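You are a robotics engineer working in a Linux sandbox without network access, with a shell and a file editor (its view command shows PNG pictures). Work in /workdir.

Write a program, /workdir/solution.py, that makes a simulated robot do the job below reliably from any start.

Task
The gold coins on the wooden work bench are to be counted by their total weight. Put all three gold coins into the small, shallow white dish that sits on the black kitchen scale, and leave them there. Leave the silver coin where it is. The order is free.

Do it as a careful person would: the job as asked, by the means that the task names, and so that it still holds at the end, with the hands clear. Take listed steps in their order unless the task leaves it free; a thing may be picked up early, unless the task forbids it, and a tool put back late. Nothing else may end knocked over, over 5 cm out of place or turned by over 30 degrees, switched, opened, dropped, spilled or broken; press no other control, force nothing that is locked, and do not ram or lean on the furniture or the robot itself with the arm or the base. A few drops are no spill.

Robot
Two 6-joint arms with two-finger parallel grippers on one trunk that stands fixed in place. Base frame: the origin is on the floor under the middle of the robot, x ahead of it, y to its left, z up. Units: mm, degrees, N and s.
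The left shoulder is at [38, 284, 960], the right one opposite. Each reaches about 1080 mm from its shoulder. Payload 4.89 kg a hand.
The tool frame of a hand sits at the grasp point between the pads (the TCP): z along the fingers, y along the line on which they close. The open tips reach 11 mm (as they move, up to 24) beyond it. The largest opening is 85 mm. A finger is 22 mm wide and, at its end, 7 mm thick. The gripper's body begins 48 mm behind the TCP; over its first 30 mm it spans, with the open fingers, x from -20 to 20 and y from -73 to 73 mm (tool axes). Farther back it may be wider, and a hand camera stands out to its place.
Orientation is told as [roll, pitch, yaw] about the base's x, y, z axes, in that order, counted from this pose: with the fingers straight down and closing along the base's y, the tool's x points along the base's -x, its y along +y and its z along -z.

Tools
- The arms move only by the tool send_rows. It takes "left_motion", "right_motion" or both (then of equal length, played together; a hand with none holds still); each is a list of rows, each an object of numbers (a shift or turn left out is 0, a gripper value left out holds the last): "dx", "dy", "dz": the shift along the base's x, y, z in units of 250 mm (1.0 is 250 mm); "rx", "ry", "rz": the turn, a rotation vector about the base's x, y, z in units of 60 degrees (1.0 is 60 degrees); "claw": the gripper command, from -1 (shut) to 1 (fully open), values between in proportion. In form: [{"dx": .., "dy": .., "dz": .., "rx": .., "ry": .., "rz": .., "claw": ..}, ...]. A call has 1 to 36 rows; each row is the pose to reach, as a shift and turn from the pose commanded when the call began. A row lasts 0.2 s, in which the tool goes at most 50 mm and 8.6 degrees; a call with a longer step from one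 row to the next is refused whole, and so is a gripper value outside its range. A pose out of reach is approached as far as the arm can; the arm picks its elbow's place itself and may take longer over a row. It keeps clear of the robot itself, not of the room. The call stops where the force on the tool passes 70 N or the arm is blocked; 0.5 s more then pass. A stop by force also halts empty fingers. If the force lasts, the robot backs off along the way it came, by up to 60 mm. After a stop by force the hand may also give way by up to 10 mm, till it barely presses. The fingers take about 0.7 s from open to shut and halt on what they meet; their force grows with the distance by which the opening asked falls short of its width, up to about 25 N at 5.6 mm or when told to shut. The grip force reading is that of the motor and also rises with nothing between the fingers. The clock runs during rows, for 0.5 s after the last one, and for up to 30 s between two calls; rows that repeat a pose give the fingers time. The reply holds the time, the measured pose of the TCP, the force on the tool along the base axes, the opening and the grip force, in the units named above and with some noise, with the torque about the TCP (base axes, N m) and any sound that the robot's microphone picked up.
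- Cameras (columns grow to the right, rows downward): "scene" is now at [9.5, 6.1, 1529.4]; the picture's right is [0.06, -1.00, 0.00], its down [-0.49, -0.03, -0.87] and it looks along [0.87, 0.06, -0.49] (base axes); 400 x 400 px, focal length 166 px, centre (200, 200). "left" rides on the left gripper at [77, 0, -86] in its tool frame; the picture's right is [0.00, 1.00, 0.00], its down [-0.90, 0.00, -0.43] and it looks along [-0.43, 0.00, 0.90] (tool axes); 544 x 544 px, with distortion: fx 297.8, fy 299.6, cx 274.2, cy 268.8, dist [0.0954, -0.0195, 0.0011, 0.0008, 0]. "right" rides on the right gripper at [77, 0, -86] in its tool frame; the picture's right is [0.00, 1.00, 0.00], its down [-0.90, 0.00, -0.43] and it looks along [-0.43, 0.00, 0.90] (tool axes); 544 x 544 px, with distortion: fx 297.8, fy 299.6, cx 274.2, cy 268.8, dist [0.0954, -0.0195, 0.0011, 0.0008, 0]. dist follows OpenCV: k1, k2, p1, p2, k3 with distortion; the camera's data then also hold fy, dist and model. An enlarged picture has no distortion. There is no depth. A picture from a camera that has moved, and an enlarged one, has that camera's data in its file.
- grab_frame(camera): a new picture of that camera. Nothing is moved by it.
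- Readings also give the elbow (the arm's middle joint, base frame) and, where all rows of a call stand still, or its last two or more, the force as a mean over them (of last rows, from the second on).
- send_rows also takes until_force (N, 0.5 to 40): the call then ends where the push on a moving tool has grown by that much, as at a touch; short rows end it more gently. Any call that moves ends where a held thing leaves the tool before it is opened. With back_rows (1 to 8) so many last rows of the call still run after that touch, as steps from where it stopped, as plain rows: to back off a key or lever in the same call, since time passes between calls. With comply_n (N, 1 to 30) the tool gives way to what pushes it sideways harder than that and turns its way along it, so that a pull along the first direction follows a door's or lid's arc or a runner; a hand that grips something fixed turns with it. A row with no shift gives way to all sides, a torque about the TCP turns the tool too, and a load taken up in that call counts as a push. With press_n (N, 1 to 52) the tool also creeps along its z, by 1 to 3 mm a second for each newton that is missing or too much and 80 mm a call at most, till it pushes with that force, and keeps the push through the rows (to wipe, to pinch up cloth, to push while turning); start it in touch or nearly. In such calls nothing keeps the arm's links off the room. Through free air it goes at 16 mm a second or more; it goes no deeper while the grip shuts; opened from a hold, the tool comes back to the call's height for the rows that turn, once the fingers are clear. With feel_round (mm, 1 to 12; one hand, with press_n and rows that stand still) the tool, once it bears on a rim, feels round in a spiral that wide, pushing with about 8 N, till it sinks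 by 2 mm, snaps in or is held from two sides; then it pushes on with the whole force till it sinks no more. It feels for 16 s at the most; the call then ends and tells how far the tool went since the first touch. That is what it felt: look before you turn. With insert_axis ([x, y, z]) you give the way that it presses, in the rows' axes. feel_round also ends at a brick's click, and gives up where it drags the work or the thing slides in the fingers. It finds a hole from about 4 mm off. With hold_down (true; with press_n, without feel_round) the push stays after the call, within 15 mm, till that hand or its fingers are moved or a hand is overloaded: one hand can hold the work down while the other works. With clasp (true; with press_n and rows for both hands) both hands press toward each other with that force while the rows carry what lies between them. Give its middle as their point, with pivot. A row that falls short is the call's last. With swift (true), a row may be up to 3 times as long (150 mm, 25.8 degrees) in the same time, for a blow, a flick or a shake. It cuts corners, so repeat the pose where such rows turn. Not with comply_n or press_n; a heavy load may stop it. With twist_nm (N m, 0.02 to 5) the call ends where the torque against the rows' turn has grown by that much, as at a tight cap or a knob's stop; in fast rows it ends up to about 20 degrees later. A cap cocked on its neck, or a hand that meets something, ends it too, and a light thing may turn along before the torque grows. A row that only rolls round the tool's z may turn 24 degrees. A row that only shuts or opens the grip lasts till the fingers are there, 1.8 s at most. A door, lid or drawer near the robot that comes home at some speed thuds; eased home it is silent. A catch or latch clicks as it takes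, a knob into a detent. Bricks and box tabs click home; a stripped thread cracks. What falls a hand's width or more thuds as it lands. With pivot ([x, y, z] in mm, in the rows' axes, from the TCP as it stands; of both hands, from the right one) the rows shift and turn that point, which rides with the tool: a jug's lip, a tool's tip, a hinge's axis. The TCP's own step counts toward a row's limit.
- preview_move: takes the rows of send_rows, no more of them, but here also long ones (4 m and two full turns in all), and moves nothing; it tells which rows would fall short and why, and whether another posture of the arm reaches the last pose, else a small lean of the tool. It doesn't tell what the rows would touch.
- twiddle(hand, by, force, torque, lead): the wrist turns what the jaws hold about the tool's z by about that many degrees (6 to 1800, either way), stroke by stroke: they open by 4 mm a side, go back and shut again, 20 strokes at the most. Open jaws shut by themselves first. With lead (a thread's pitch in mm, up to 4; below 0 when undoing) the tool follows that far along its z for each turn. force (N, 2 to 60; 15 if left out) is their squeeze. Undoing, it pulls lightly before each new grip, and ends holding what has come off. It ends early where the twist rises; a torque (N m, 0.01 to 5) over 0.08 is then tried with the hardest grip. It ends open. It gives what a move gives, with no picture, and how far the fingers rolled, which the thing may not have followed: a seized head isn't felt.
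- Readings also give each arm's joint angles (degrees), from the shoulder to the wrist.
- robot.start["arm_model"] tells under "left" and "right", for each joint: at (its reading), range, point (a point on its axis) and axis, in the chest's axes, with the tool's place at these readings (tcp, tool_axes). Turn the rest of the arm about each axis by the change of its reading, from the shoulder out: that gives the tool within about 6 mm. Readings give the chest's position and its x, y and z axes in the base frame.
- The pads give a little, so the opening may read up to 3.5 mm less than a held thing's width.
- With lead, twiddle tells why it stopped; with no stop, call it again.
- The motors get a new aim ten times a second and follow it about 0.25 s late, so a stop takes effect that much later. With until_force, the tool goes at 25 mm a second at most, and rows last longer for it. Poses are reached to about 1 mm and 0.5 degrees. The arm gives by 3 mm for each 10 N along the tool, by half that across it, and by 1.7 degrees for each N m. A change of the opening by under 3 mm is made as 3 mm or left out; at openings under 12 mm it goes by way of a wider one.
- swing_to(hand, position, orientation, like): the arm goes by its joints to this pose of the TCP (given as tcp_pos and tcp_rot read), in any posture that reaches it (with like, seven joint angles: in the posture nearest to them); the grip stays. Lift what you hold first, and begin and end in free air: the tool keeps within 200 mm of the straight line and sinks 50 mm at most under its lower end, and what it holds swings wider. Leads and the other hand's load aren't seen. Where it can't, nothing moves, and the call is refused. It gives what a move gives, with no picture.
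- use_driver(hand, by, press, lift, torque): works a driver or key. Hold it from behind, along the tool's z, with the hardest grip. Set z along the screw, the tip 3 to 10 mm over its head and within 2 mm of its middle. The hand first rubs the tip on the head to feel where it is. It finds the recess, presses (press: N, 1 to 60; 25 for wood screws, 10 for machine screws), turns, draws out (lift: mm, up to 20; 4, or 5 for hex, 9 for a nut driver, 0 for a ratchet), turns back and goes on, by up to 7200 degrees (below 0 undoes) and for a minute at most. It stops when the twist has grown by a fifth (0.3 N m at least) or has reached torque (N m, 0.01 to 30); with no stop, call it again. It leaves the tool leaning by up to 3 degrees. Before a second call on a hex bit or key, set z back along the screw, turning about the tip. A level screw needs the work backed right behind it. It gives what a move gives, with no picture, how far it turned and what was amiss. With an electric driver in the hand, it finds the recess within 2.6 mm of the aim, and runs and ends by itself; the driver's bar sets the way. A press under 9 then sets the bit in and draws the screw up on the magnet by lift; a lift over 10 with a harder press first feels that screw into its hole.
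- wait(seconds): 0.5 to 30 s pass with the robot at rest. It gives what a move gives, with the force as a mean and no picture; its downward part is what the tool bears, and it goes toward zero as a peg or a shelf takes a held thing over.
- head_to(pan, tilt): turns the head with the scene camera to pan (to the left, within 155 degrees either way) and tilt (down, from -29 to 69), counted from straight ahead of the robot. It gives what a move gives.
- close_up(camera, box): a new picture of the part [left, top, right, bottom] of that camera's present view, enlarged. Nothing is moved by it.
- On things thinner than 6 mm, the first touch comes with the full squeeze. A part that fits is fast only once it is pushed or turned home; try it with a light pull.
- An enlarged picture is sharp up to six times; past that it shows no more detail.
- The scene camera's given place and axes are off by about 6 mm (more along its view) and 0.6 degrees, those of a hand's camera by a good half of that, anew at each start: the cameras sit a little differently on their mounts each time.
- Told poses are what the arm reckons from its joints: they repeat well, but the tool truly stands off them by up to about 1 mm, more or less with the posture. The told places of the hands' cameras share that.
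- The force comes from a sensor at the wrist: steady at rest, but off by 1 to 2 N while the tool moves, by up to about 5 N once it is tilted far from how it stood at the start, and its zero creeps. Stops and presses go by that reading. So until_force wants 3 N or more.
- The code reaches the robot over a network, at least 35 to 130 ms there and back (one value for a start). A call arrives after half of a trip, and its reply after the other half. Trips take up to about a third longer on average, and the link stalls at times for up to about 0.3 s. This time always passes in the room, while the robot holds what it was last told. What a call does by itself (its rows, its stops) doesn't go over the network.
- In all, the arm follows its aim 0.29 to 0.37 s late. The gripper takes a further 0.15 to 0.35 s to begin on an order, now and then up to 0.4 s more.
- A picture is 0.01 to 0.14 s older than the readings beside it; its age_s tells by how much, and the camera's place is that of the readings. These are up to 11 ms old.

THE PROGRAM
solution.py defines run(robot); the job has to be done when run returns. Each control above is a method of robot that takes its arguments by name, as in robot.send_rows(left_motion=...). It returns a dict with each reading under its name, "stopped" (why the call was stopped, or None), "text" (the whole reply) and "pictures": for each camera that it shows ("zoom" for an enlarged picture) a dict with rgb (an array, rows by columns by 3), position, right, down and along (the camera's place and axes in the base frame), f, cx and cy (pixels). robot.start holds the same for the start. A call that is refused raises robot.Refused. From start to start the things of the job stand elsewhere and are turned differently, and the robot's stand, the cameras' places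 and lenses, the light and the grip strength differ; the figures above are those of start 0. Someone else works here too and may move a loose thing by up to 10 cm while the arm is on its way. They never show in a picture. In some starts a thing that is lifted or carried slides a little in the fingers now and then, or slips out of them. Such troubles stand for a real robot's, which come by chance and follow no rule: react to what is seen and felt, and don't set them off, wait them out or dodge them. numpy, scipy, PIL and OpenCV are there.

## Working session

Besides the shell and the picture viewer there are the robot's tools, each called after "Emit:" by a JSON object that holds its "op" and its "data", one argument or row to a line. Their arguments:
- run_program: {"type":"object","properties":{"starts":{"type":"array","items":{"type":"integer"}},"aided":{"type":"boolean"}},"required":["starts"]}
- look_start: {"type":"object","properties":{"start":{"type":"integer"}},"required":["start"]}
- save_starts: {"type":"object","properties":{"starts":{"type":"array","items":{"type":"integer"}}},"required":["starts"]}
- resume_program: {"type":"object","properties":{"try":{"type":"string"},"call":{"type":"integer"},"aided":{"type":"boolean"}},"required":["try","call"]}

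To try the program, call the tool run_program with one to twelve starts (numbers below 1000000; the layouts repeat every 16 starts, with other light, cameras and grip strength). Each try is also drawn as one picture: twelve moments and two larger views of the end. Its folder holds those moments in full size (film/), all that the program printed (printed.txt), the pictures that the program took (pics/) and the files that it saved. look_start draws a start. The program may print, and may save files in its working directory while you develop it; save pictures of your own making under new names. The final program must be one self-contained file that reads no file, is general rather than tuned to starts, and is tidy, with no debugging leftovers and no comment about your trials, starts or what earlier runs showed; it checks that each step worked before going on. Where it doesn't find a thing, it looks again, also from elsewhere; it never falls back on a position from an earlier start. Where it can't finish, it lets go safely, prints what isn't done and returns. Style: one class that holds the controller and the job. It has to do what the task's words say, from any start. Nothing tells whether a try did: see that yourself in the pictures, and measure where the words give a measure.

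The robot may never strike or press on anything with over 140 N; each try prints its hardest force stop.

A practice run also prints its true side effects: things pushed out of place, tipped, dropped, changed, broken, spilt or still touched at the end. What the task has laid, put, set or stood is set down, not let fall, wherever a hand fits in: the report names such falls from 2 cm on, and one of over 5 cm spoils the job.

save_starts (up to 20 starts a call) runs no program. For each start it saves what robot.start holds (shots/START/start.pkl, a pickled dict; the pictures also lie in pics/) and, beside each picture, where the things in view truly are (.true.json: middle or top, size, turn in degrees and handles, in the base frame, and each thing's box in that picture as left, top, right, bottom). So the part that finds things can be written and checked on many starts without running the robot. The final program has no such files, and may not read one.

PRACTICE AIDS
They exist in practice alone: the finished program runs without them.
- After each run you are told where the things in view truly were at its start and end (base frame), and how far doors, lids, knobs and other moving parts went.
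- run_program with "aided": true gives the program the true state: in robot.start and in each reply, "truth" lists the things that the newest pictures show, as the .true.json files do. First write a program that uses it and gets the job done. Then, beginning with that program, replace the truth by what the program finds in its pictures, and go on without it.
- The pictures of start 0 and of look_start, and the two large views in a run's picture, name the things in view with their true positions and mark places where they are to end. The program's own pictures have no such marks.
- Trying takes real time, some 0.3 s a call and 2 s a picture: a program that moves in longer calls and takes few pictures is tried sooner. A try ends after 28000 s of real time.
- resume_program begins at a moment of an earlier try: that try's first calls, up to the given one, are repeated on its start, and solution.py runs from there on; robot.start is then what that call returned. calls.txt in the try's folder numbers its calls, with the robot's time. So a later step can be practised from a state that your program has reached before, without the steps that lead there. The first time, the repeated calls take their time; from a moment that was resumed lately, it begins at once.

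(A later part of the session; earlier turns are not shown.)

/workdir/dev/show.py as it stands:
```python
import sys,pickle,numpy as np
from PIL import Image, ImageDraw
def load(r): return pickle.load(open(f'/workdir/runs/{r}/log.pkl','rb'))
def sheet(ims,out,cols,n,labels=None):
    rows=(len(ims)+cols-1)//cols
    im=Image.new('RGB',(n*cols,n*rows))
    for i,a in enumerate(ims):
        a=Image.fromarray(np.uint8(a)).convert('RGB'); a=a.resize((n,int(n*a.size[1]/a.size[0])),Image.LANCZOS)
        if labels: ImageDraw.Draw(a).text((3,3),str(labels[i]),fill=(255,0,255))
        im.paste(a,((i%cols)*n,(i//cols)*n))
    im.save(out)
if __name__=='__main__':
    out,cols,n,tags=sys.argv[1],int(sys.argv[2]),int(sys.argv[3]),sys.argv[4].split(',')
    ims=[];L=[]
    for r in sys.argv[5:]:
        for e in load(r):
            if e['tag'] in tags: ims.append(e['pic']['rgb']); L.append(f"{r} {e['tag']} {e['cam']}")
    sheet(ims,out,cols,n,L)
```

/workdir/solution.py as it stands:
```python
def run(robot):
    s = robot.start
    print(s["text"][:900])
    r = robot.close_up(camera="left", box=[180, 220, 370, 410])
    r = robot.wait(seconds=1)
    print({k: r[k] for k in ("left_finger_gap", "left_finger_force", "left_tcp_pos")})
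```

```bash
cd /workdir && cat dev/core.py | sed -n 420,830p
```

```text
                self.dish = rim[0][:2]
                return rim[1]
        return None

    def count_on_scale(self, views):
        """How many coins the scale bears: each of them brings a reading that its display has not shown before."""
        def brightness(middle, half):
            places = middle + np.stack(np.meshgrid(*(np.arange(-h, h, 0.5) for h in half), indexing="ij"), -1)
            points = self.level(self.scale + places @ self.scale_axes, self.scale_top)
            return places, np.exp(self.sample(views, points)[0]).mean(-1)

        places, front = brightness(DISPLAY_PLACE, DISPLAY_HALF + 9)
        lit = ndimage.binary_fill_holes(front >= (front.min() + front.max()) / 2)
        digits = cv2.GaussianBlur(brightness(places[lit].mean(0), 0.85 * DISPLAY_HALF)[1], (0, 0), 1.0)
        for count, reading in enumerate(self.readings):
            if cv2.matchTemplate(reading, digits[5:-5, 5:-5], cv2.TM_CCOEFF_NORMED).max() > 0.98:
                return count
        self.readings.append(digits)
        return len(self.readings) - 1

    def map_bench(self, views):
        """Tell the open bench from the clutter on it, and find the coins."""
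        tones, bare = self.tones(views)
        front = ndimage.median_filter(MAP[bare.argmax(0), 0, 0], 201, mode="reflect")
        scale = ((self.beside_scale(MAP) < 20) | (self.from_dish(views[0], self.dish) < DISH_RADIUS + 8)
                 | (self.beside_scale(self.raised(views[0], MAP, self.scale_top)) < 12))
        things = ndimage.binary_opening((MAP[..., 0] > front + 45) & ~bare & ~scale, iterations=2)
        labels = ndimage.label(things)[0]
        clutter = things & (np.bincount(labels.ravel())[labels] * MAP_CELL ** 2 > 6 * np.pi * COIN_RADIUS ** 2)
        self.clutter_distance = ndimage.distance_transform_edt(~clutter) * MAP_CELL
        self.free = (MAP[..., 0] > front - 12) & (MAP[..., 0] < FARTHEST) & (self.clutter_distance > 8)
        self.gold = self.gold_outside(views)
        self.silver = self.spots((tones[..., 1] < -0.07) & things)

    def from_dish(self, view, dish):
        """How far from the dish's middle the line of sight to each cell of the map passes the rim's height."""
        return np.linalg.norm(self.raised(view, MAP, self.rim_height) - dish, axis=-1)

    def spots(self, mask):
        """Middles of a mask's spots on the open bench that are no larger than a coin."""
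        steps = np.arange(-12, 13) * MAP_CELL
        distance = np.hypot(steps[:, None], steps)
        inside, around = (cv2.filter2D(mask.astype(np.float32), -1, ring / ring.sum()) for ring in
                          (np.clip(COIN_RADIUS + 2 - distance, 0, 4), 1.0 * (abs(distance - 20) < 3)))
        peaks = (inside > 0.35) & (around < 0.25) & (inside >= ndimage.maximum_filter(inside, 5)) & self.free
        found = []
        for place in MAP[peaks][np.argsort(-inside[peaks])]:
            if all(np.linalg.norm(place - other) > 1.5 * COIN_RADIUS for other in found):
                found.append(place)
        return found

    def gold_outside(self, views):
        """The gold coins that the views show outside the dish, as the points that they rest on.

        Right beside the dish a sliver of gold is enough, since a coin there may be half hidden or stand on edge.
        """
        tones, bare = self.tones(views)
        goldness = tones[..., 1] - tones[..., 2]
        rim = self.find_ring(views, self.rim, DISH_RADIUS, 15, CLEAR_RING)
        beyond_rim = self.from_dish(views[0], rim[0][:2] if rim else self.dish) - DISH_RADIUS
        by_dish = (beyond_rim < 35) & (self.beside_scale(self.raised(views[0], MAP, self.scale_top)) < -10)
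        coins = []
        for spot in self.spots(np.where(by_dish, 5 * (goldness > 0.04), goldness > 0.11) * (~bare & (beyond_rim > 0))):
            on_scale = self.beside_scale(self.raised(views[0], spot, self.scale_top + COIN_HEIGHT)) < 0
            height = self.scale_top if on_scale else self.bench
            coins.append(np.append(self.raised(views[0], spot, height + COIN_HEIGHT), height))
        return coins

    def calibrate(self, hand):
        """Find how far a hand's camera sits off its given place, from where it sees the finger pads."""
        if hand in self.calibrated:
            return
        tcp, tool = self.tool(hand)
        view = self.picture(hand, tcp + tool @ [PAD_TOP, 0, 8], 40)
        place, axes = self.mounts[hand]
        inner, rubber, outer = self.state[hand + "_finger_gap"] / 2 + np.array([0.0, PAD_RUBBER, PAD_THICK])
        edges = np.array([[(PAD_TOP, inner + 0.5, PAD_FRONT), (PAD_TOP, outer - 0.5, PAD_FRONT)],
                          [(PAD_TOP, rubber + 0.3, PAD_BACK), (PAD_TOP, outer - 1, PAD_BACK)],
                          [(PAD_TOP, rubber, PAD_FRONT - 1), (PAD_TOP, rubber, PAD_BACK + 1)],
                          [(PAD_TOP, outer, PAD_FRONT - 1), (PAD_TOP, outer, PAD_BACK + 1)],
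                          [(PAD_TOP - 2, inner, PAD_FRONT), (2 - PAD_TOP, inner, PAD_FRONT)]])
        edges = np.concatenate([edges, edges * [1, -1, 1]])
        slopes = {blur: [blur * ndimage.gaussian_filter(view["colour"], (blur, blur, 0), order=order)
                         for order in ((0, 1, 0), (1, 0, 0))] for blur in (3.0, 1.2)}

        def misfit(offset, blur):
            ends = self.project({**view, "place": place + offset @ axes, "axes": axes}, edges)
            runs = ends[:, 1] - ends[:, 0]
            pixels = (ends[:, :1] + np.linspace(0, 1, 12)[:, None] * runs[:, None]).astype(np.float32)
            runs /= np.linalg.norm(runs, axis=1, keepdims=True)
            right, down = (cv2.remap(slope, pixels, None, cv2.INTER_LINEAR).mean(1) for slope in slopes[blur])
            contrast = np.linalg.norm(right * runs[:, 1:] - down * runs[:, :1], axis=1)
            return 1 - np.mean(contrast / (contrast + 0.08))

        trials = (np.array([x, y, z], float) for x in range(-11, 12) for y in range(-11, 12) for z in (-7, 0, 7))
        offset = min(trials, key=lambda trial: misfit(trial, 3.0))
        for blur in slopes:
            simplex = offset + np.vstack([np.zeros(3), np.diag([0.3, 0.3, 2.0])])
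            fit = optimize.minimize(misfit, offset, args=(blur,), method="Nelder-Mead",
                                    options={"initial_simplex": simplex, "xatol": 0.02})
            offset = fit.x
        self.offsets[hand] = offset
        self.last_fit = fit.fun  # DEV
        if fit.fun < 0.4:
            self.calibrated.add(hand)

    # ------------------------------------------------------------------ planning

    @property
    def scale_top(self):
        return self.bench + SCALE_HEIGHT

    @property
    def rim_height(self):
        return self.scale_top + DISH_HEIGHT

    @property
    def rim(self):
        return np.append(self.dish, self.rim_height)

    @property
    def button(self):
        return self.scale + BUTTON_PLACE @ self.scale_axes

    def beside_scale(self, places):
        """How far places lie outside the scale's outline; negative inside it."""
        excess = abs((places - self.scale) @ self.scale_axes.T) - SCALE_HALF + SCALE_CORNER
        return np.linalg.norm(np.maximum(excess, 0), axis=-1) + np.minimum(excess.max(-1), 0) - SCALE_CORNER

    def other_coins(self, place):
        """All mapped coins but the gold one at this place, as the points that they rest on."""
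        gold = sorted(self.gold, key=lambda coin: np.linalg.norm((coin - place)[:2]))[1:]
        return gold + [np.append(coin, self.bench) for coin in self.silver]

    def clearance(self, balls, support, coins=()):
        """Least distance of balls (x, y, z, radius) from all that stands above a support's height."""
        places = balls[:, :2]
        cells = ((places - MAP[0, 0]) / MAP_CELL).T
        away = lambda middle: np.linalg.norm(places - middle[:2], axis=1)
        things = [(ndimage.map_coordinates(self.clutter_distance, cells, order=1, mode="nearest"),
                   self.bench + CLUTTER_HEIGHT),
                  (self.beside_scale(places), self.scale_top),
                  (away(self.dish) - DISH_RADIUS, self.rim_height),
                  (away(self.button) - BUTTON_RADIUS - 3, self.scale_top + BUTTON_HEIGHT + 2)]
        things += [(away(coin) - COIN_RADIUS - 2, coin[2] + COIN_HEIGHT + 2) for coin in coins]
        return min(np.min(np.where(balls[:, 2] > top, np.hypot(np.maximum(beside, 0), balls[:, 2] - top),
                                   np.maximum(beside, balls[:, 2] - top)) - balls[:, 3])
                   for beside, top in things if top > support + 1)

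    @staticmethod
    def hand_shape(gap):
        """Balls (x, y, z, radius) in the tool frame that outline the hand at this opening."""
        inner = gap / 2
        finger = [(x, inner + y, TIP[2], 0) for x in np.linspace(-11, 11, 8) for y in (0, PAD_THICK / 2, PAD_THICK)]
        finger += [(x, inner + y, z, 0) for x in (-11, 11) for y in (0, PAD_THICK) for z in np.arange(-14, 23, 3)]
        finger += [(0, inner + 7, 2, 9), (0, inner + 8, -10, 11), (0, inner + 11, -26, 19), (0, 0.6 * inner + 32, -55, 26)]
        body = [(0, 0, -85, 40), (0, 0, -130, 40), (0, 0, -180, 42), (0, 0, -260, 47), (77, 0, -95, 38)]
        return np.vstack([finger, np.array(finger) * [1, -1, 1, 1], body])

    @staticmethod
    def direction(heading):
        return np.array([np.cos(np.radians(heading)), np.sin(np.radians(heading)), 0.0])

    @staticmethod
    def axes(heading, lean):
        return Rotation.from_euler("yz", [-lean, heading], degrees=True).as_matrix() @ np.diag([1.0, -1.0, -1.0])

    def arm_sizes(self, hand):
        model = self.state["arm_model"][hand]
        points, axes = np.array(model["point"]), np.array(model["axis"])
        return {"base": points[0] + self.state["chest position"],
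                "length": np.linalg.norm(np.cross(points[[3, 4]] - points[[1, 3]], axes[1]), axis=1).sum(),
                "offset": abs((points[5] - points[0]) @ axes[1]), "wrist": abs((points[6] - points[5]) @ axes[5]),
                "tool": (model["tcp"] - points[5]) @ np.array(model["tool_axes"])[:, 2]}

    def posture(self, hand, pose, gap=OPEN_GAP):
        """How the arm stands at a pose; the last four of its balls outline the wrist."""
        arm, axes, shape = self.arms[hand], self.axes(*pose[3:]), self.shapes[gap]
        tcp = pose[:3] - axes @ TIP
        centre = tcp - arm["tool"] * axes[:, 2]
        out = (centre - arm["base"])[:2]
        plane = np.arctan2(out[1], out[0]) - INWARD[hand] * np.arcsin(min(1.0, arm["offset"] / np.hypot(*out)))
        across = np.array([-np.sin(plane), np.cos(plane), 0.0])
        link = np.cross(axes[:, 2], across)
        link /= np.linalg.norm(link)
        knee, inward = centre - arm["wrist"] * link, INWARD[hand] * across
        forearm_end = knee - arm["offset"] * inward
        wrist = [(*(knee - 22 * link), 47), (*(knee + 55 * link), 42), (*(knee - 65 * inward), 42),
                 (*(forearm_end - 12 * inward), 48)]
        balls = np.vstack([np.column_stack([tcp + shape[:, :3] @ axes.T, shape[:, 3]]), wrist])
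        return {"plane": np.degrees(plane), "balls": balls,
                "stretch": np.linalg.norm(forearm_end - arm["base"]) / arm["length"],
                "roll": np.degrees(np.arccos(np.clip(-link @ axes[:, 0], -1, 1))),
                "outboard": np.max(-INWARD[hand] * balls[:, 1] + balls[:, 3]) - abs(arm["base"][1]),
                "crossing": np.max(INWARD[hand] * balls[:, 1] + balls[:, 3])}

    def reaches(self, hand, pose):
        posture = self.posture(hand, pose)
        return 0.3 < posture["stretch"] < 0.985 and posture["roll"] < 168 and posture["outboard"] < 210

    def unwound(self, hand, pose):
        """The pose with its heading counted as the wrist's last joint has to turn to it."""
        plane = self.posture(hand, pose)["plane"]
        return np.array([*pose[:3], plane + (pose[3] - plane) % 360, pose[4]])

    def poses_at(self, hand, point, lean, overshoot=0.0):
        """The poses of this lean in which a hand reaches a point, with the fingers so far past it."""
        for heading in np.arange(-120.0, 121.0, 5.0):
            pose = self.unwound(hand, np.array([*(point + overshoot * self.direction(heading)), heading, lean]))
            if self.reaches(hand, pose) and self.reaches(hand, pose + [0, 0, 100, 0, 0]):
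                yield pose

    @staticmethod
    def side(hand):
        """The heading that suits a hand when nothing else decides it."""
        return 180 + 135 * INWARD[hand]

    def look_pose(self, pose, height):
        return pose + [*(height * UP - 40 * self.direction(pose[3])), 0, 0]

    def strain(self, hand, pose, posture, near):
        """How awkward a pose is for the arm, and how far it is from the one planned so far."""
        strain = (max(0, abs((pose[3] + 180) % 360 - 180) - 45) / 8 + max(0, posture["stretch"] - 0.93) * 60
                  + max(0, posture["outboard"] - 140) / 12 + max(0, posture["crossing"] - 150) / 20
                  + abs(pose[3] - self.side(hand)) / 150)
        if near:
            strain += min(6, abs(pose[3] - near[1][3]) / 10) if hand == near[0] else 8
        return strain

    def place_pose(self, hand, point, heading):
        """The best pose over a point of the dish that the wrist can turn to from this heading, or None."""
        def cost(pose):
            posture = self.posture(hand, pose)
            return (abs(pose[3] - heading) / 40 + max(0, posture["stretch"] - 0.93) * 40
                    + max(0, posture["roll"] - 150) / 10
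                    + max(0, 25 - self.clearance(posture["balls"][-9:], self.bench)) / 5)
        options = [pose for pose in self.poses_at(hand, point, PLACE_LEAN) if (pose[3] > 180) == (heading > 180)]
        return min(options, key=cost, default=None)

    def plan_pinch(self, coin, near=None):
        """The best hand and pose to pinch a coin, and the room that they have."""
        best = (-np.inf, None, None, None)
        others = self.other_coins(coin)
        for hand in HANDS:
            delivers = [self.place_pose(hand, np.append(self.dish, self.scale_top), heading) is not None
                        for heading in (45, 315)]
            for lean in PINCH_LEANS:
                for pose in self.poses_at(hand, coin, lean, PINCH_OVERSHOOT):
                    posture = self.posture(hand, pose)
                    wrist = np.min(posture["balls"][-4:, 2] - posture["balls"][-4:, 3]) - self.bench
                    if wrist < 12 or not delivers[int(pose[3] > 180)]:
                        continue
                    room = self.clearance(posture["balls"], coin[2], others)
                    score = (min(room, 14) + 30 * (room >= LEAST_ROOM) + min(wrist, 25) / 5 + lean / 1.5
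                             - self.strain(hand, pose, posture, near))
                    if score > best[0]:
                        best = (score, hand, pose, room)
        if best[1] is None:
            raise RuntimeError("the coin is out of reach")
        return best[1:]

    def plan_slide(self, coin, near=None):
        """The best hand and pose to press on a coin with shut fingers, and the way to draw it."""
        others = self.other_coins(coin)

        def room_for_coin(place):
            room = self.clearance(np.array([[*place, coin[2], COIN_RADIUS]]), coin[2], others)
            return min(room, -self.beside_scale(place) + 8) if coin[2] > self.bench + 1 else room

        def worth(way):
            rooms = [room_for_coin(coin[:2] + part * way) for part in (0, 0.25, 0.5, 0.75, 1)]
            end = np.clip(((coin[:2] + way - MAP[0, 0]) / MAP_CELL).astype(int) - [20, 0], 0, None)
            return min(rooms[-1], 28) + 3 * min(0, min(rooms) - min(rooms[0], 3)) - np.linalg.norm(way) / 10 - 30 * (not self.free[tuple(end)])

        way = max((length * self.direction(angle)[:2] for angle in range(0, 360, 15) for length in (12, 22, 32, 42)),
                  key=worth)
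        best = (-np.inf, None, None)
        for off_middle in (0.0, 4.0, 8.0):
            point = coin + np.append(way * off_middle / np.linalg.norm(way), COIN_HEIGHT)
            for hand in HANDS:
                for lean in SLIDE_LEANS:
                    for pose in self.poses_at(hand, point, lean):
                        posture = self.posture(hand, pose, 0.0)
                        room = min(self.clearance(posture["balls"] + [*(part * way), 0, 0], coin[2], others)
                                   for part in (0, 0.5, 1))
                        score = 3 * min(room, 6) - off_middle / 2 - self.strain(hand, pose, posture, near)
                        if room > 0 and score > best[0] and self.reaches(hand, pose + [*way, 0, 0, 0]):
                            best = (score, hand, pose)
        if best[1] is None:
            raise RuntimeError("there is no room to reach the coin")
        return best[1], best[2], way

    def low_way(self, hand, start, end):
        """Poses from one to another, low, and clear of where a coin that fell would be hard to take again."""
        others = self.other_coins(start[:3])

        def route(via):
            corners = np.array([start[:2], via, end[:2]])
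            lengths = np.append(0, np.cumsum(np.linalg.norm(np.diff(corners, axis=0), axis=1)))
            parts = np.linspace(0, lengths[-1], 60)
            return np.column_stack([np.interp(parts, lengths, values) for values in corners.T]), lengths[-1]

        def cost(option):
            places, length = option
            risk = 3 * (abs(self.beside_scale(places)) < 20) + np.maximum(0, 55 - np.linalg.norm(places - self.button, axis=1))
            for coin in others:
                risk = risk + np.maximum(0, 45 - np.linalg.norm(places - coin[:2], axis=1)) / 3
            return length * (1 + risk.mean())

        vias = [self.dish + radius * self.direction(angle)[:2] for radius in (70, 120, 170) for angle in range(90, 271, 15)]
        places, length = min(map(route, [(start[:2] + end[:2]) / 2, *vias]), key=cost)
        count = int(max(length / 18, abs(end[3] - start[3]) / 4, 3)) + 2
        way = np.linspace(start, end, count)
        way[:, :2] = places[np.linspace(0, len(places) - 1, count).round().astype(int)]
        way[:, 2] = min(start[2], self.scale_top + 14)
        for pose in way:
            while (self.clearance(np.vstack([self.posture(hand, pose)["balls"], [*pose[:3] + 8 * UP, COIN_RADIUS]]), self.bench) < 8
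                   and pose[2] < self.rim_height + 30):
                pose[2] += 2
        way[:, 2] = ndimage.maximum_filter1d(way[:, 2], 3)
        return way

    # ------------------------------------------------------------------ moving

    def tool(self, hand):
        turn = Rotation.from_euler("xyz", self.state[hand + "_tcp_rot"], degrees=True)
        return np.array(self.state[hand + "_tcp_pos"], float), turn.as_matrix() @ TOOL_DOWN

    def pose(self, hand):
        tcp, axes = self.tool(hand)
        heading, lean = np.degrees([np.arctan2(axes[1, 0], axes[0, 0]), np.arcsin(axes[2, 0])])
        return self.unwound(hand, np.array([*(tcp + axes @ TIP), heading, lean]))

    def move(self, hand, targets, step=40.0, gap=None, check=True, **options):
        """Go through poses in rows of at most one step; returns whether the arm got there without a stop."""
        path = [self.pose(hand)]
        for target in np.atleast_2d(np.array(targets, float)):
            change = target - path[-1]
            turn = np.hypot(*change[3:])
            count = max(1, int(np.ceil(max((np.linalg.norm(change[:3]) + 0.45 * turn) / step, turn / 7.5))))
            path += list(np.linspace(path[-1], target, count + 1)[1:])
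        for first in range(1, len(path), 22):
            tcp, axes = self.tool(hand)
            rows = []
            for pose in path[first:first + 22]:
                aim = self.axes(*pose[3:])
                shift = (pose[:3] - aim @ TIP - tcp) / 250
                turn = Rotation.from_matrix(aim @ axes.T).as_rotvec(degrees=True) / 60
                rows.append(dict(zip(("dx", "dy", "dz", "rx", "ry", "rz"), map(float, [*shift, *turn]))))
            if gap is not None:
                rows[0]["claw"] = gap / 42.5 - 1
            self.state = self.robot.send_rows(**{hand + "_motion": rows}, **options)
            if self.state["stopped"]:
                if check:
                    raise RuntimeError(self.state["stopped"])
                return False
        return True

    def grip(self, hand, gap):
        self.state = self.robot.send_rows(**{hand + "_motion": [{"claw": gap / 42.5 - 1}] * 3})

    def holds_coin(self, hand):
        return abs(self.state[hand + "_finger_gap"] - 2 * COIN_RADIUS) < 3.5 and self.state[hand + "_finger_force"] > 5

    def touch_down(self, hand, pose, depth):
        """Sink slowly to at most so far below a pose, till the hand touches."""
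        self.move(hand, pose - [0, 0, depth, 0, 0], step=1.0, check=False, until_force=TOUCH_FORCE)

    def home(self, hand, heading):
        return np.array([450.0, -INWARD[hand] * 400, self.bench + 280, np.clip(heading, 50, 310), 0.0])

    def park(self, hand):
        now = self.pose(hand)
        home = self.home(hand, now[3])
        if np.linalg.norm((home - now)[:3]) > 25:
            self.travel(hand, home)

    def travel(self, hand, target, gap=None):
        """Go to a pose by way of free air; a wide turn of the wrist is made upright at the home pose."""
        now = self.pose(hand)
        height = self.bench + 125
        way = [np.array([*now[:2], max(now[2], height), *now[3:]])]
        if abs(target[3] - now[3]) > 80:
            way += [self.home(hand, now[3]), self.home(hand, target[3])]
        way += [np.array([*target[:2], max(target[2], height), *target[3:]]), target]
        self.move(hand, way, gap=gap)

    def approach(self, hand, pose, gap):
        """Come down from above to just over a pose, feeling for anything in the way."""
        above = np.array([*pose[:2], self.rim_height + 15, *pose[3:]])
        now = self.pose(hand)
        if np.linalg.norm((above - now)[:2]) < 60 and np.hypot(*(above - now)[3:]) < 25:
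            self.move(hand, [[*pose[:2], now[2], *pose[3:]], above], step=20, gap=gap)
        else:
            for other in HANDS:
                if other != hand:
                    self.park(other)
            self.travel(hand, above + [0, 0, 20, 0, 0], gap)
            if gap:
                self.calibrate(hand)
        self.move(hand, pose + [0, 0, 6, 0, 0], step=5, until_force=GUARD_FORCE)


def run(robot):
    CoinJob(robot).run()
```

```bash
cd /workdir && cat dev/trace.py; cat dev/drop.py; cat dev/data.py; cat dev/pics.py; ls dev runs | head -150
```

```text
class Trace(CoinJob):
    def find_ring(self, views, guess, radius, search, least):
        r = super().find_ring(views, guess, radius, search, least)
        self.notes.append(f"{self.state['time_s']:.0f} ring r{radius} s{search} {np.round(self.last_ring,2)} {None if r is None else r[0].round(1)}")
        return r
    def calibrate(self, hand):
        was = hand in self.calibrated
        super().calibrate(hand)
        if not was: self.notes.append(f"calib {hand} {self.offsets[hand].round(1)} {self.last_fit:.2f}")
    def survey(self):
        super().survey(); g = self.gold
        self.notes.append(f"{self.state['time_s']:.0f} survey bench {self.bench:.1f} dish {self.dish.round(1)} gold {np.round(g).tolist()} w {self.weighed}")
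    def touch_down(self, hand, pose, depth):
        super().touch_down(hand, pose, depth)
        self.notes.append(f"{self.state['time_s']:.0f} touch {hand} aim {pose.round(1)} at {self.pose(hand).round(1)} {(self.state['stopped'] or '')[:17]}")
    def grip(self, hand, gap):
        super().grip(hand, gap)
        self.notes.append(f"{self.state['time_s']:.0f} grip {gap} -> {self.state[hand+'_finger_gap']} at {self.pose(hand).round(1)}")
    def say(self, text):
        super().say(text); self.notes.append(f"{self.state['time_s']:.0f} SAY {text}")

def run(robot):
    np.set_printoptions(suppress=True)
    job = Trace(robot); job.notes = []
    try: job.run()
    finally: open('notes.txt','w').write('\n'.join(job.notes)+'\n')


import os
class Drop(Trace):
    """Lets each coin fall once at an awkward place, to try the recovery."""
    KINDS = __KINDS__
    def truth(self, cam='scene'):
        T = self.robot.grab_frame(camera=cam)['truth']; T = T['things'] if isinstance(T, dict) else T
        return [t for t in T if t['name'] == 'coin']
    def rel(self, p): return ((np.array(p[:2]) - self.scale) @ self.scale_axes.T).round().astype(int).tolist()
    def survey(self):
        super().survey()
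        if getattr(self, 'dropped_at', None) is not None:
            T = sorted(self.truth(), key=lambda t: np.linalg.norm(t['centre'][:2] - self.dropped_at))
            t = T[0]; g = min(self.gold, key=lambda g: np.linalg.norm(g[:2] - t['centre'][:2]), default=None)
            self.say(f"  lies {self.rel(t['centre'])} z{t['centre'][2]:.0f} tilt{t['tilt']:.0f} r{np.linalg.norm(t['centre'][:2]-self.dish):.0f} e{self.beside_scale(np.array(t['centre'][:2])):.0f} seen {None if g is None else (g-t['centre']).round().astype(int).tolist()} w{self.weighed}")
            self.dropped_at = np.array(t['centre'][:2]) if np.linalg.norm(t['centre'][:2]-self.dish) > 30 and np.linalg.norm(t['centre'][:2] - self.dropped_at) < 70 else None
    def deliver(self, hand):
        self.dropped_at = None
        self.ndrop = getattr(self, 'ndrop', 0)
        if self.ndrop > 2 * (GOLD_COINS - len(self.gold)) + 1 or self.ndrop >= 6: return super().deliver(hand)
        self.ndrop += 1
        rng = np.random.default_rng(int.from_bytes(os.urandom(4), 'little'))
        kind = rng.choice(self.KINDS); start = self.pose(hand); side = np.sign(start[1] - self.dish[1]); z = self.scale_top + 14
        pol = lambda r0, r1, a0, a1: rng.uniform(r0, r1) * self.direction(side * rng.uniform(a0, a1))[:2]
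        if kind == 'edge': p = self.scale + [rng.uniform(-60, 60), side * (85 + rng.uniform(0, 11))]
        if kind == 'near': p = self.scale + [rng.uniform(-60, 60), side * (85 + rng.uniform(12, 28))]
        if kind == 'front': p = self.scale + [-110 - rng.uniform(-4, 20), rng.uniform(-20, 60)]
        if kind == 'dish': p = self.dish + pol(40, 53, 60, 180); z = self.rim_height + 14
        if kind == 'button': p = self.button + pol(15, 45, -60, 100) * [1, side]; z += 4
        if kind == 'behind': p = self.dish + pol(50, 65, 0, 40); z = self.rim_height + 14
        if kind == 'coin':
            o = min(self.other_coins(start[:3]), key=lambda c: np.linalg.norm(c - start[:3])); p = o[:2] + pol(5, 32, -180, 180)
        pose = self.place_pose(hand, np.append(p, z), start[3])
        if pose is None: return super().deliver(hand)
        way = self.low_way(hand, start, pose)
        self.move(hand, [*way, [*way[-1][:2], max(z, way[-1][2]), *way[-1][3:]]], step=30)
        self.say(f"DROP {kind} at {self.rel(p)} z{self.pose(hand)[2]:.0f}")
        self.grip(hand, OPEN_GAP); self.dropped_at = p

def run(robot):
    global MAX_ROUNDS; MAX_ROUNDS = 24
    np.set_printoptions(suppress=True)
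    job = Drop(robot); job.notes = []
    try: job.run()
    finally: open('notes.txt','w').write('\n'.join(job.notes)+'\n')
import sys; sys.path.insert(0,'/workdir/dev')
from show import *
import glob,json,os
from core import *
np.set_printoptions(suppress=True,precision=2,linewidth=170)
def pic(f):
    d=json.load(open(f[:-4]+'.json')); p={k:(np.array(v,float) if isinstance(v,list) and k!='dist' else v) for k,v in d.items()}; p['rgb']=np.array(Image.open(f).convert('RGB')); return p
def zooms(run): return [dict(pic(f),n=int(os.path.basename(f)[:3])) for f in sorted(glob.glob(run+'/pics/*_zoom.png'))]
def surveys(run):
    ps=[p for p in zooms(run) if p['position'][2]>1400]; out=[]; i=0
    while i+2<len(ps):
        if ps[i+2]['n']==ps[i]['n']+2: out.append(ps[i:i+3]); i+=3
        else: i+=1
    return out
def truth(n):
    C={};D=None
    for m in range(n%16,160,16):
        for f in glob.glob(f'/workdir/shots/{m}/pics/*.true.json'):
            for t in json.load(open(f))['things']:
                if t['name']=='cake dish': D=np.array(t['top'],float)
                if t['name']=='coin' and abs(t['yaw']+90)>.3: C[tuple(np.round(np.array(t['centre'])/5))]=np.array(t['centre'],float)
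    G=[]
    for c in C.values():
        if all(np.linalg.norm(c-g)>10 for g in G): G.append(c)
    return G,D
def job(n):
    class R: start=pickle.load(open(f'/workdir/shots/{n%16}/start.pkl','rb'))
    return CoinJob(R)
def firsts():
    for r in sorted(glob.glob('/workdir/runs/0[1-9]*'),reverse=True):
        n=int(r.split('start')[1])
        if os.path.exists(r+'/log.pkl'): yield r,n,[e['pic'] for e in load(r.split('/')[-1]) if e['tag']=='scenezoom'][:3]
        elif surveys(r): yield r,n,surveys(r)[0]
def registered(n,ps):
    j=job(n); G,D=truth(n); V=[j.view('scene',p) for p in ps]
    if not j.find_scale(V): return j,None
    ray=j.rim-V[0]['place']; to=D+[0,0,20]-V[0]['place']; j.offsets['scene']+=V[0]['axes']@(to-ray*np.linalg.norm(to)/np.linalg.norm(ray))
    V=[j.view('scene',p) for p in ps]; j.find_scale(V); return j,V
def rgb(j,V): return np.exp(j.sample(V,j.level(MAP,800.))[0])-20
def grid(ims,cols,out='/tmp/a.png',w=1500):
    ims=[np.uint8(np.clip(a,0,255))[::-1,::-1] for a in ims]; ims+=[ims[0]*0]*(-len(ims)%cols)
    I=Image.fromarray(np.vstack([np.hstack(ims[i:i+cols]) for i in range(0,len(ims),cols)])); I.resize((w,w*I.size[1]//I.size[0]),Image.LANCZOS).save(out)
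import sys,numpy as np
from PIL import Image
sys.path.insert(0,'/workdir/dev')
from show import sheet
# usage: pics.py out cols size run:n,n,n run:n,...
out,cols,n=sys.argv[1],int(sys.argv[2]),int(sys.argv[3]); ims=[];L=[]
import glob
for a in sys.argv[4:]:
    r,ns=a.split(':')
    for k in ns.split(','):
        f=glob.glob(f'/workdir/runs/*{r}/pics/{int(k):03d}_*.png')[0]; ims.append(np.array(Image.open(f).convert('RGB'))); L.append(f'{r} {k}')
sheet(ims,out,cols,n,L)
dev:
aided.py
base.py
collect.py
core.py
data.py
drop.py
mk.sh
mont.py
motion.py
old_aided_solution.py
padfit.py
pics.py
ringtest.py
show.py
stats.py
t_all.py
t_dbg.py
t_disp.py
t_disp2.py
t_disp3.py
t_edge.py
t_feat.py
t_hand.py
t_light.py
t_plan.py
t_see.py
trace.py

runs:
002_start0
003_start0
004_start0
005_start0
006_start0
007_start0
008_start0
009_start0
010_start0
010_start12
010_start2
010_start7
011_start17
011_start19
011_start20
011_start21
011_start22
011_start24
011_start25
011_start26
011_start27
011_start29
011_start30
011_start31
012_start32
012_start33
012_start34
012_start35
013_start36
013_start37
013_start38
013_start39
013_start40
013_start41
017_start104
017_start106
017_start111
017_start114
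017_start116
017_start117
017_start125
017_start128
017_start132
017_start143
018_start104
018_start106
018_start111
018_start114
018_start117
018_start132
019_start114
```

```bash
cd /workdir && grep -v '# DEV' dev/core.py > solution.py && ls runs/018_start114 runs/019_start114 && cat runs/019_start114/printed.txt | head -40; grep -n "" runs/018_start114/notes.txt | sed -n 1,200p | cut -c1-170 | grep -n -B6 -A6 "missed"
```

```text
runs/018_start114:
calls.txt
film
film.png
notes.txt
pics
printed.txt
solution.py

runs/019_start114:
calls.txt
film
film.png
pics
printed.txt
solution.py
time_s: 270.4
left_tcp_pos: [731.5, 373.9, 834.9]
left_tcp_rot: [0.1, 59.9, -120.1]
left_force: [-0.9, 0.7, -0.8]
left_wrist_torque: [0.12, -0.1, -0.15]
left_finger_gap: 24.8
left_finger_force: 0.2
left_joint angles: [9.2, 48.0, 0.0, 102.3, 182.2, 143.8, -127.5]
left_elbow: [371.1, 363.0, 1243.9]
right_tcp_pos: [449.6, -388.8, 1102.6]
right_tcp_rot: [0.2, 0.0, -90.2]
right_force: [0.2, 0.2, -0.7]
right_wrist_torque: [-0.04, 0.03, -0.01]
right_finger_gap: 34.4
right_finger_force: 0.1
right_joint angles: [-15.5, -17.1, 0.0, 110.3, 93.4, 89.9, 74.7]
right_elbow: [-57.8, -380.0, 1366.0]
left joints allow a turn about the tool's z of: [40.0, -300.0]
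chest position: [0.0, 0.0, 959.9]
chest axes: [[1.0, 0.0, 0.0], [0.0, 1.0, 0.0], [0.0, 0.0, 1.0]]
head pan, tilt: [0.1, 41.9]
{'left_finger_gap': 24.8, 'left_finger_force': 37.4, 'left_tcp_pos': [731.6, 373.9, 834.8]}
91-91:256 survey bench 798.9 dish [867.7 149.4] gold [[738.0, 387.0, 799.0]] w 2
92-92:260 ring r12.4 s20 [0.84 0.85 1.02] [738.8 386.1 800.9]
93-93:267 touch left aim [739.3 387.  798.9  60.   60. ] at [739.1 386.8 800.   59.9  59.9] stopped in row 9 
94-94:267 ring r12.4 s8 [0.8 0.9 1. ] [739.5 386.3 800.9]
95-95:267 ring r42.0 s110 [0.96 0.93 1.01] [867.5 149.1 840.9]
96-96:269 grip 0.0 -> 24.8 at [739.  386.8 800.5  59.9  60. ]
97:97:270 SAY Setback: the pinch missed the coin
98-98:274 ring r42.0 s100 [0.94 0.86 1.01] [867.7 149.4 840.9]
99-99:274 ring r42.0 s15 [0.95 0.86 1.01] [867.8 149.3 840.9]
100-100:279 ring r42.0 s15 [0.99 1.   1.01] [869.5 149.4 840.9]
101-101:289 ring r42.0 s15 [0.97 1.   1.03] [869.9 148.6 840.9]
102-102:306 ring r42.0 s15 [0.98 1.   1.01] [868.1 149.2 840.9]
103-103:318 ring r42.0 s15 [0.52 0.49 1.02] None
```

```bash
cd /workdir && sed -n 183,200p runs/018_start111/calls.txt | cut -c1-250; grep -n -B10 -A5 "steps farther" runs/018_start111/notes.txt | cut -c1-220
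```

```text
183 335.2 s send_rows
184 339.2 s send_rows
185 341.7 s send_rows
186 346.1 s send_rows
187 349.9 s send_rows
188 351.2 s send_rows
189 352.5 s send_rows
190 352.6 s close_up
191 352.6 s close_up
192 352.7 s close_up
193 353.3 s grab_frame
194 354.9 s send_rows
195 359.2 s send_rows
196 359.3 s close_up
197 359.4 s close_up
198 359.4 s close_up
199 360.1 s grab_frame
200 365.3 s send_rows
96-319 survey bench 799.5 dish [869.4  40.9] gold [[873.0, 93.0, 817.0]] w 5
97-319 SAY   lies [25, 52] z819 tilt0 r51 e-33 seen [-1, 1, -2] w5
98-324 ring r42.0 s15 [0.97 0.99 1.01] [870.1  42.8 841.5]
99-324 ring r12.4 s20 [0.94 1.   1.  ] [874.2  92.7 819.5]
100-346 touch left aim [881.9  94.7 819.5  55.   15. ] at [881.6  95.1 820.4  54.9  15.2] stopped in row 19
101-351 SAY Slid a coin into the open.
102-352 ring r42.0 s100 [0.9  0.9  1.02] [869.4  41.  841.5]
103-352 ring r42.0 s15 [0.93 0.9  1.02] [869.3  40.9 841.5]
104-352 survey bench 799.5 dish [869.4  41. ] gold [[914.0, 103.0, 817.0]] w 5
105-352 SAY   lies [65, 62] z819 tilt0 r76 e-23 seen [0, 1, -2] w5
106:355 SAY Setback: row 1 steps farther than a row can; nothing moved
107-359 ring r42.0 s100 [0.93 0.89 1.02] [869.5  40.9 841.5]
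108-359 ring r42.0 s15 [0.94 0.9  1.02] [869.5  40.9 841.5]
109-359 survey bench 799.5 dish [869.5  40.9] gold [[914.0, 103.0, 817.0]] w 5
110-359 SAY   lies [65, 62] z819 tilt0 r76 e-23 seen [0, 1, -2] w5
111-373 ring r42.0 s15 [0.91 0.85 1.01] [869.7  42.4 841.5]
```

```bash
cd /workdir && cat > solution.py <<'E'
def run(robot):
    print(robot.start["text"]); print("STOPPED:", robot.start["stopped"])
E
```

```text
(no output)
```

Emit:
{"op": "resume_program", "data": {
  "try": "018_start111",
  "call": 189
}}

```text
start 111: the program ran to its end; ended at 353 s after 0 calls; force stops 0; side effects: none; picture: runs/020_start111/film.png
truly, at the start (base frame, mm): coin middle [753.0, -80.0, 801.0], turned 15.0 degrees; cake dish top [870.0, 41.0, 822.0], turned -90.0 degrees; coin middle [779.0, 188.0, 801.0], turned -175.0 degrees; coin middle [869.0, -114.0, 801.0], turned -174.0 degrees; coin middle [790.0, 311.0, 801.0], turned -90.0 degrees; stiff noodle dough bar middle [950.0, 410.0, 821.0], turned -86.0 degrees
truly, at the end (base frame, mm): cake dish top [870.0, 41.0, 822.0], turned -90.0 degrees; coin middle [914.0, 102.0, 819.0], turned -172.0 degrees; sauce dish middle [870.0, 41.0, 830.0], turned -90.0 degrees; kitchen scale middle [850.0, 41.0, 809.0], turned -90.0 degrees; kitchen scale tare button middle [764.0, -14.0, 819.0], slid to -0.0 (shut 0.0, open 2.0); coin middle [790.0, 311.0, 801.0], turned -90.0 degrees; tea spoon drawer middle [846.0, 50.0, 667.0], slid to 0.0 (shut 0.0, open 328.0); cup sealer power switch middle [1077.0, -105.0, 817.0], turned to -10.0 degrees (shut -10.0, open 10.0); stiff noodle dough bar middle [950.0, 410.0, 821.0], turned -86.0 degrees; chilled bean paste portion middle [1080.0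, 380.0, 828.0], turned -90.0 degrees; stiff noodle dough bar middle [1005.0, 410.0, 821.0], turned -91.0 degrees; mung bean cake press middle [1205.0, 220.0, 850.0], turned -90.0 degrees; pastry board middle [1020.0, 405.0, 806.0], turned -90.0 degrees; sesame mill drawer middle [1244.0, 50.0, 835.0], slid to 0.0 (shut 0.0, open 74.0); sesame mill middle [1270.0, 50.0, 865.0], turned -90.0 degrees; chilled bean paste portion middle [1080.0, 430.0, 828.0], turned -90.0 degrees
truly, parts that move: kitchen scale tare button slides from 0 (shut) to 2 (open) mm: -0 at the start, -0 to -0 on the way, -0 at the end; tea spoon drawer slides from 0 (shut) to 328 (open) mm: 0 at the start, 0 to 0 on the way, 0 at the end; cup sealer power switch turns from -10 (shut) to 10 (open) degrees: -10 at the start, -10 to -10 on the way, -10 at the end; cake press lever turns from 0 (shut) to 44 (open) degrees: -0 at the start, -0 to -0 on the way, -0 at the end; clip drawer slides from 0 (shut) to 328 (open) mm: 0 at the start, 0 to 0 on the way, 0 at the end; cup sealer lever turns from 0 (shut) to 44 (open) degrees: -0 at the start, -0 to -0 on the way, -0 at the end; sesame mill drawer slides from 0 (shut) to 74 (open) mm: 0 at the start, 0 to 0 on the way, 0 at the end; pastry tool drawer slides from 0 (shut) to 328 (open) mm: 0 at the start, 0 to 0 on the way, 0 at the end
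time_s: 352.5
left_tcp_pos: [922.6, 110.6, 938.9]
left_tcp_rot: [0.4, 14.9, -125.0]
left_force: [0.7, 0.3, -0.1]
left_wrist_torque: [-0.02, 0.09, 0.01]
left_finger_gap: 0.0
left_finger_force: 27.4
left_joint angles: [15.0, 74.4, 0.0, 2.5, 82.4, 103.8, -110.7]
left_elbow: [454.2, 307.1, 1073.8]
left hand out of reach, approached as far as the arm can: row 3 (row 3: joint 3 at its end (1 is at the shoulder); short by 11.0 mm and 0.0 degrees)
right_tcp_pos: [454.6, -389.6, 1102.3]
right_tcp_rot: [-0.1, 0.0, -115.3]
right_force: [0.5, 0.0, -0.1]
right_wrist_torque: [0.0, 0.08, 0.01]
right_finger_gap: 34.5
right_finger_force: 0.1
right_joint angles: [-15.4, -16.2, 0.0, 109.6, 93.3, 90.0, 99.9]
right_elbow: [-52.0, -382.0, 1368.1]
left joints allow a turn about the tool's z of: [60.0, -280.0]
chest position: [0.0, -0.2, 960.0]
chest axes: [[1.0, 0.0, -0.0001], [0.0, 1.0, 0.0], [0.0001, 0.0, 1.0]]
head pan, tilt: [0.0, 41.9]
STOPPED: None
```

```bash
cd /workdir && grep -v '# DEV' dev/core.py > solution.py; grep -n "SAY" runs/018_start106/notes.txt | cut -c1-150; tail -25 runs/018_start106/calls.txt; ls runs/018_start106/pics | tail -20; grep -n "SAY" runs/018_start111/notes.txt | cut -c1-150 | grep -i "tilt[3-9]"; grep -h "tilt[2-9][0-9]" runs/017*/notes.txt runs/018*/notes.txt | cut -c1-150
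```

```text
13:36 SAY DROP edge at [-13, 86] z832
18:43 SAY   lies [-12, 88] z812 tilt66 r94 e3 seen [-133, -336, -12] w1
25:67 SAY DROP dish at [36, -41] z856
30:73 SAY   lies [39, -51] z819 tilt180 r54 e-34 seen [0, 0, -1] w2
34:102 SAY Slid a coin into the open.
38:108 SAY   lies [79, -62] z819 tilt180 r85 e-23 seen [3, 2, -1] w2
45:124 SAY DROP dish at [35, -46] z857
50:131 SAY   lies [35, -56] z819 tilt0 r57 e-29 seen [0, 1, -1] w2
56:162 SAY DROP dish at [39, -37] z856
64:183 SAY   lies [49, -49] z820 tilt173 r56 e-36 seen [-17, -13, -2] w3
68:213 SAY Slid a coin into the open.
77:270 SAY   lies [78, -62] z819 tilt0 r84 e-23 seen [-2, 6, -1] w3
84:292 SAY DROP dish at [-23, -4] z856
89:298 SAY   lies [-53, 5] z819 tilt0 r74 e-57 seen [-1, 1, -1] w3
98:332 SAY Set a gold coin down in the dish.
105:363 SAY Slid a coin into the open.
115:384 SAY DROP dish at [15, -44] z857
120:391 SAY   lies [13, -45] z830 tilt73 r45 e-40 seen [15, 0, -12] w3
124:404 SAY Nudged the dish away from a coin.
128:409 SAY   lies [14, -41] z819 tilt0 r51 e-44 seen [2, 0, -1] w3
132:443 SAY Slid a coin into the open.
136:447 SAY   lies [-23, -62] z819 tilt0 r85 e-23 seen [0, 0, -1] w3
145:470 SAY Set a gold coin down in the dish.
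154:518 SAY Done: all three gold coins are in the dish.
247 462.3 s send_rows
248 464.1 s send_rows
249 464.2 s close_up
250 465.4 s send_rows
251 467.0 s send_rows
252 468.6 s send_rows
253 470.1 s send_rows
254 474.7 s send_rows
255 474.7 s close_up
256 474.8 s close_up
257 474.8 s close_up
258 480.4 s send_rows
259 484.2 s send_rows
260 484.2 s close_up
261 490.2 s send_rows
262 495.2 s send_rows
263 495.2 s close_up
264 498.0 s send_rows
265 502.4 s send_rows
266 502.5 s close_up
267 507.6 s send_rows
268 513.5 s send_rows
269 514.3 s send_rows
270 514.3 s close_up
271 517.9 s send_rows
280_zoom.json
280_zoom.png
281_zoom.json
281_zoom.png
285_zoom.json
285_zoom.png
292_zoom.json
292_zoom.png
293_zoom.json
293_zoom.png
294_zoom.json
294_zoom.png
297_zoom.json
297_zoom.png
300_zoom.json
300_zoom.png
304_zoom.json
304_zoom.png
308_zoom.json
308_zoom.png
18:52 SAY   lies [45, -89] z811 tilt57 r94 e4 seen [-140, -32, -12] w1
85:291 SAY   lies [-8, -33] z830 tilt75 r44 e-52 seen [-63, 182, -31] w4
43 SAY   lies [-12, 88] z812 tilt66 r94 e3 seen [-133, -336, -12] w1
391 SAY   lies [13, -45] z830 tilt73 r45 e-40 seen [15, 0, -12] w3
52 SAY   lies [45, -89] z811 tilt57 r94 e4 seen [-140, -32, -12] w1
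291 SAY   lies [-8, -33] z830 tilt75 r44 e-52 seen [-63, 182, -31] w4grep: runs/017*/notes.txt: No such file or directory
```

```bash
cd /workdir && ls runs/018_start106/pics | grep png | head -30 | tr '\n' ' '; echo; ls runs/018_start111/pics | grep png | head -40 | tr '\n' ' '; python3 dev/pics.py /tmp/a.png 3 500 018_start106:293,297,300,304,308
```

```text
000_left.png 000_right.png 000_scene.png 005_scene.png 006_zoom.png 007_zoom.png 008_zoom.png 012_zoom.png 013_zoom.png 016_zoom.png 017_zoom.png 018_zoom.png 020_zoom.png 021_zoom.png 027_zoom.png 028_zoom.png 036_zoom.png 037_zoom.png 038_zoom.png 039_scene.png 043_zoom.png 044_zoom.png 045_zoom.png 050_zoom.png 051_zoom.png 059_zoom.png 060_zoom.png 061_zoom.png 062_scene.png 068_zoom.png 
000_left.png 000_right.png 000_scene.png 005_scene.png 006_zoom.png 007_zoom.png 008_zoom.png 012_zoom.png 013_zoom.png 016_zoom.png 017_zoom.png 018_zoom.png 024_zoom.png 025_zoom.png 030_zoom.png 031_zoom.png 039_zoom.png 040_zoom.png 041_zoom.png 042_scene.png 044_zoom.png 045_zoom.png 051_zoom.png 054_zoom.png 055_zoom.png 063_zoom.png 064_zoom.png 065_zoom.png 066_scene.png 068_zoom.png 069_zoom.png 082_zoom.png 083_zoom.png 084_zoom.png 085_scene.png 090_zoom.png 091_zoom.png 096_zoom.png 097_zoom.png 104_zoom.png 
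```

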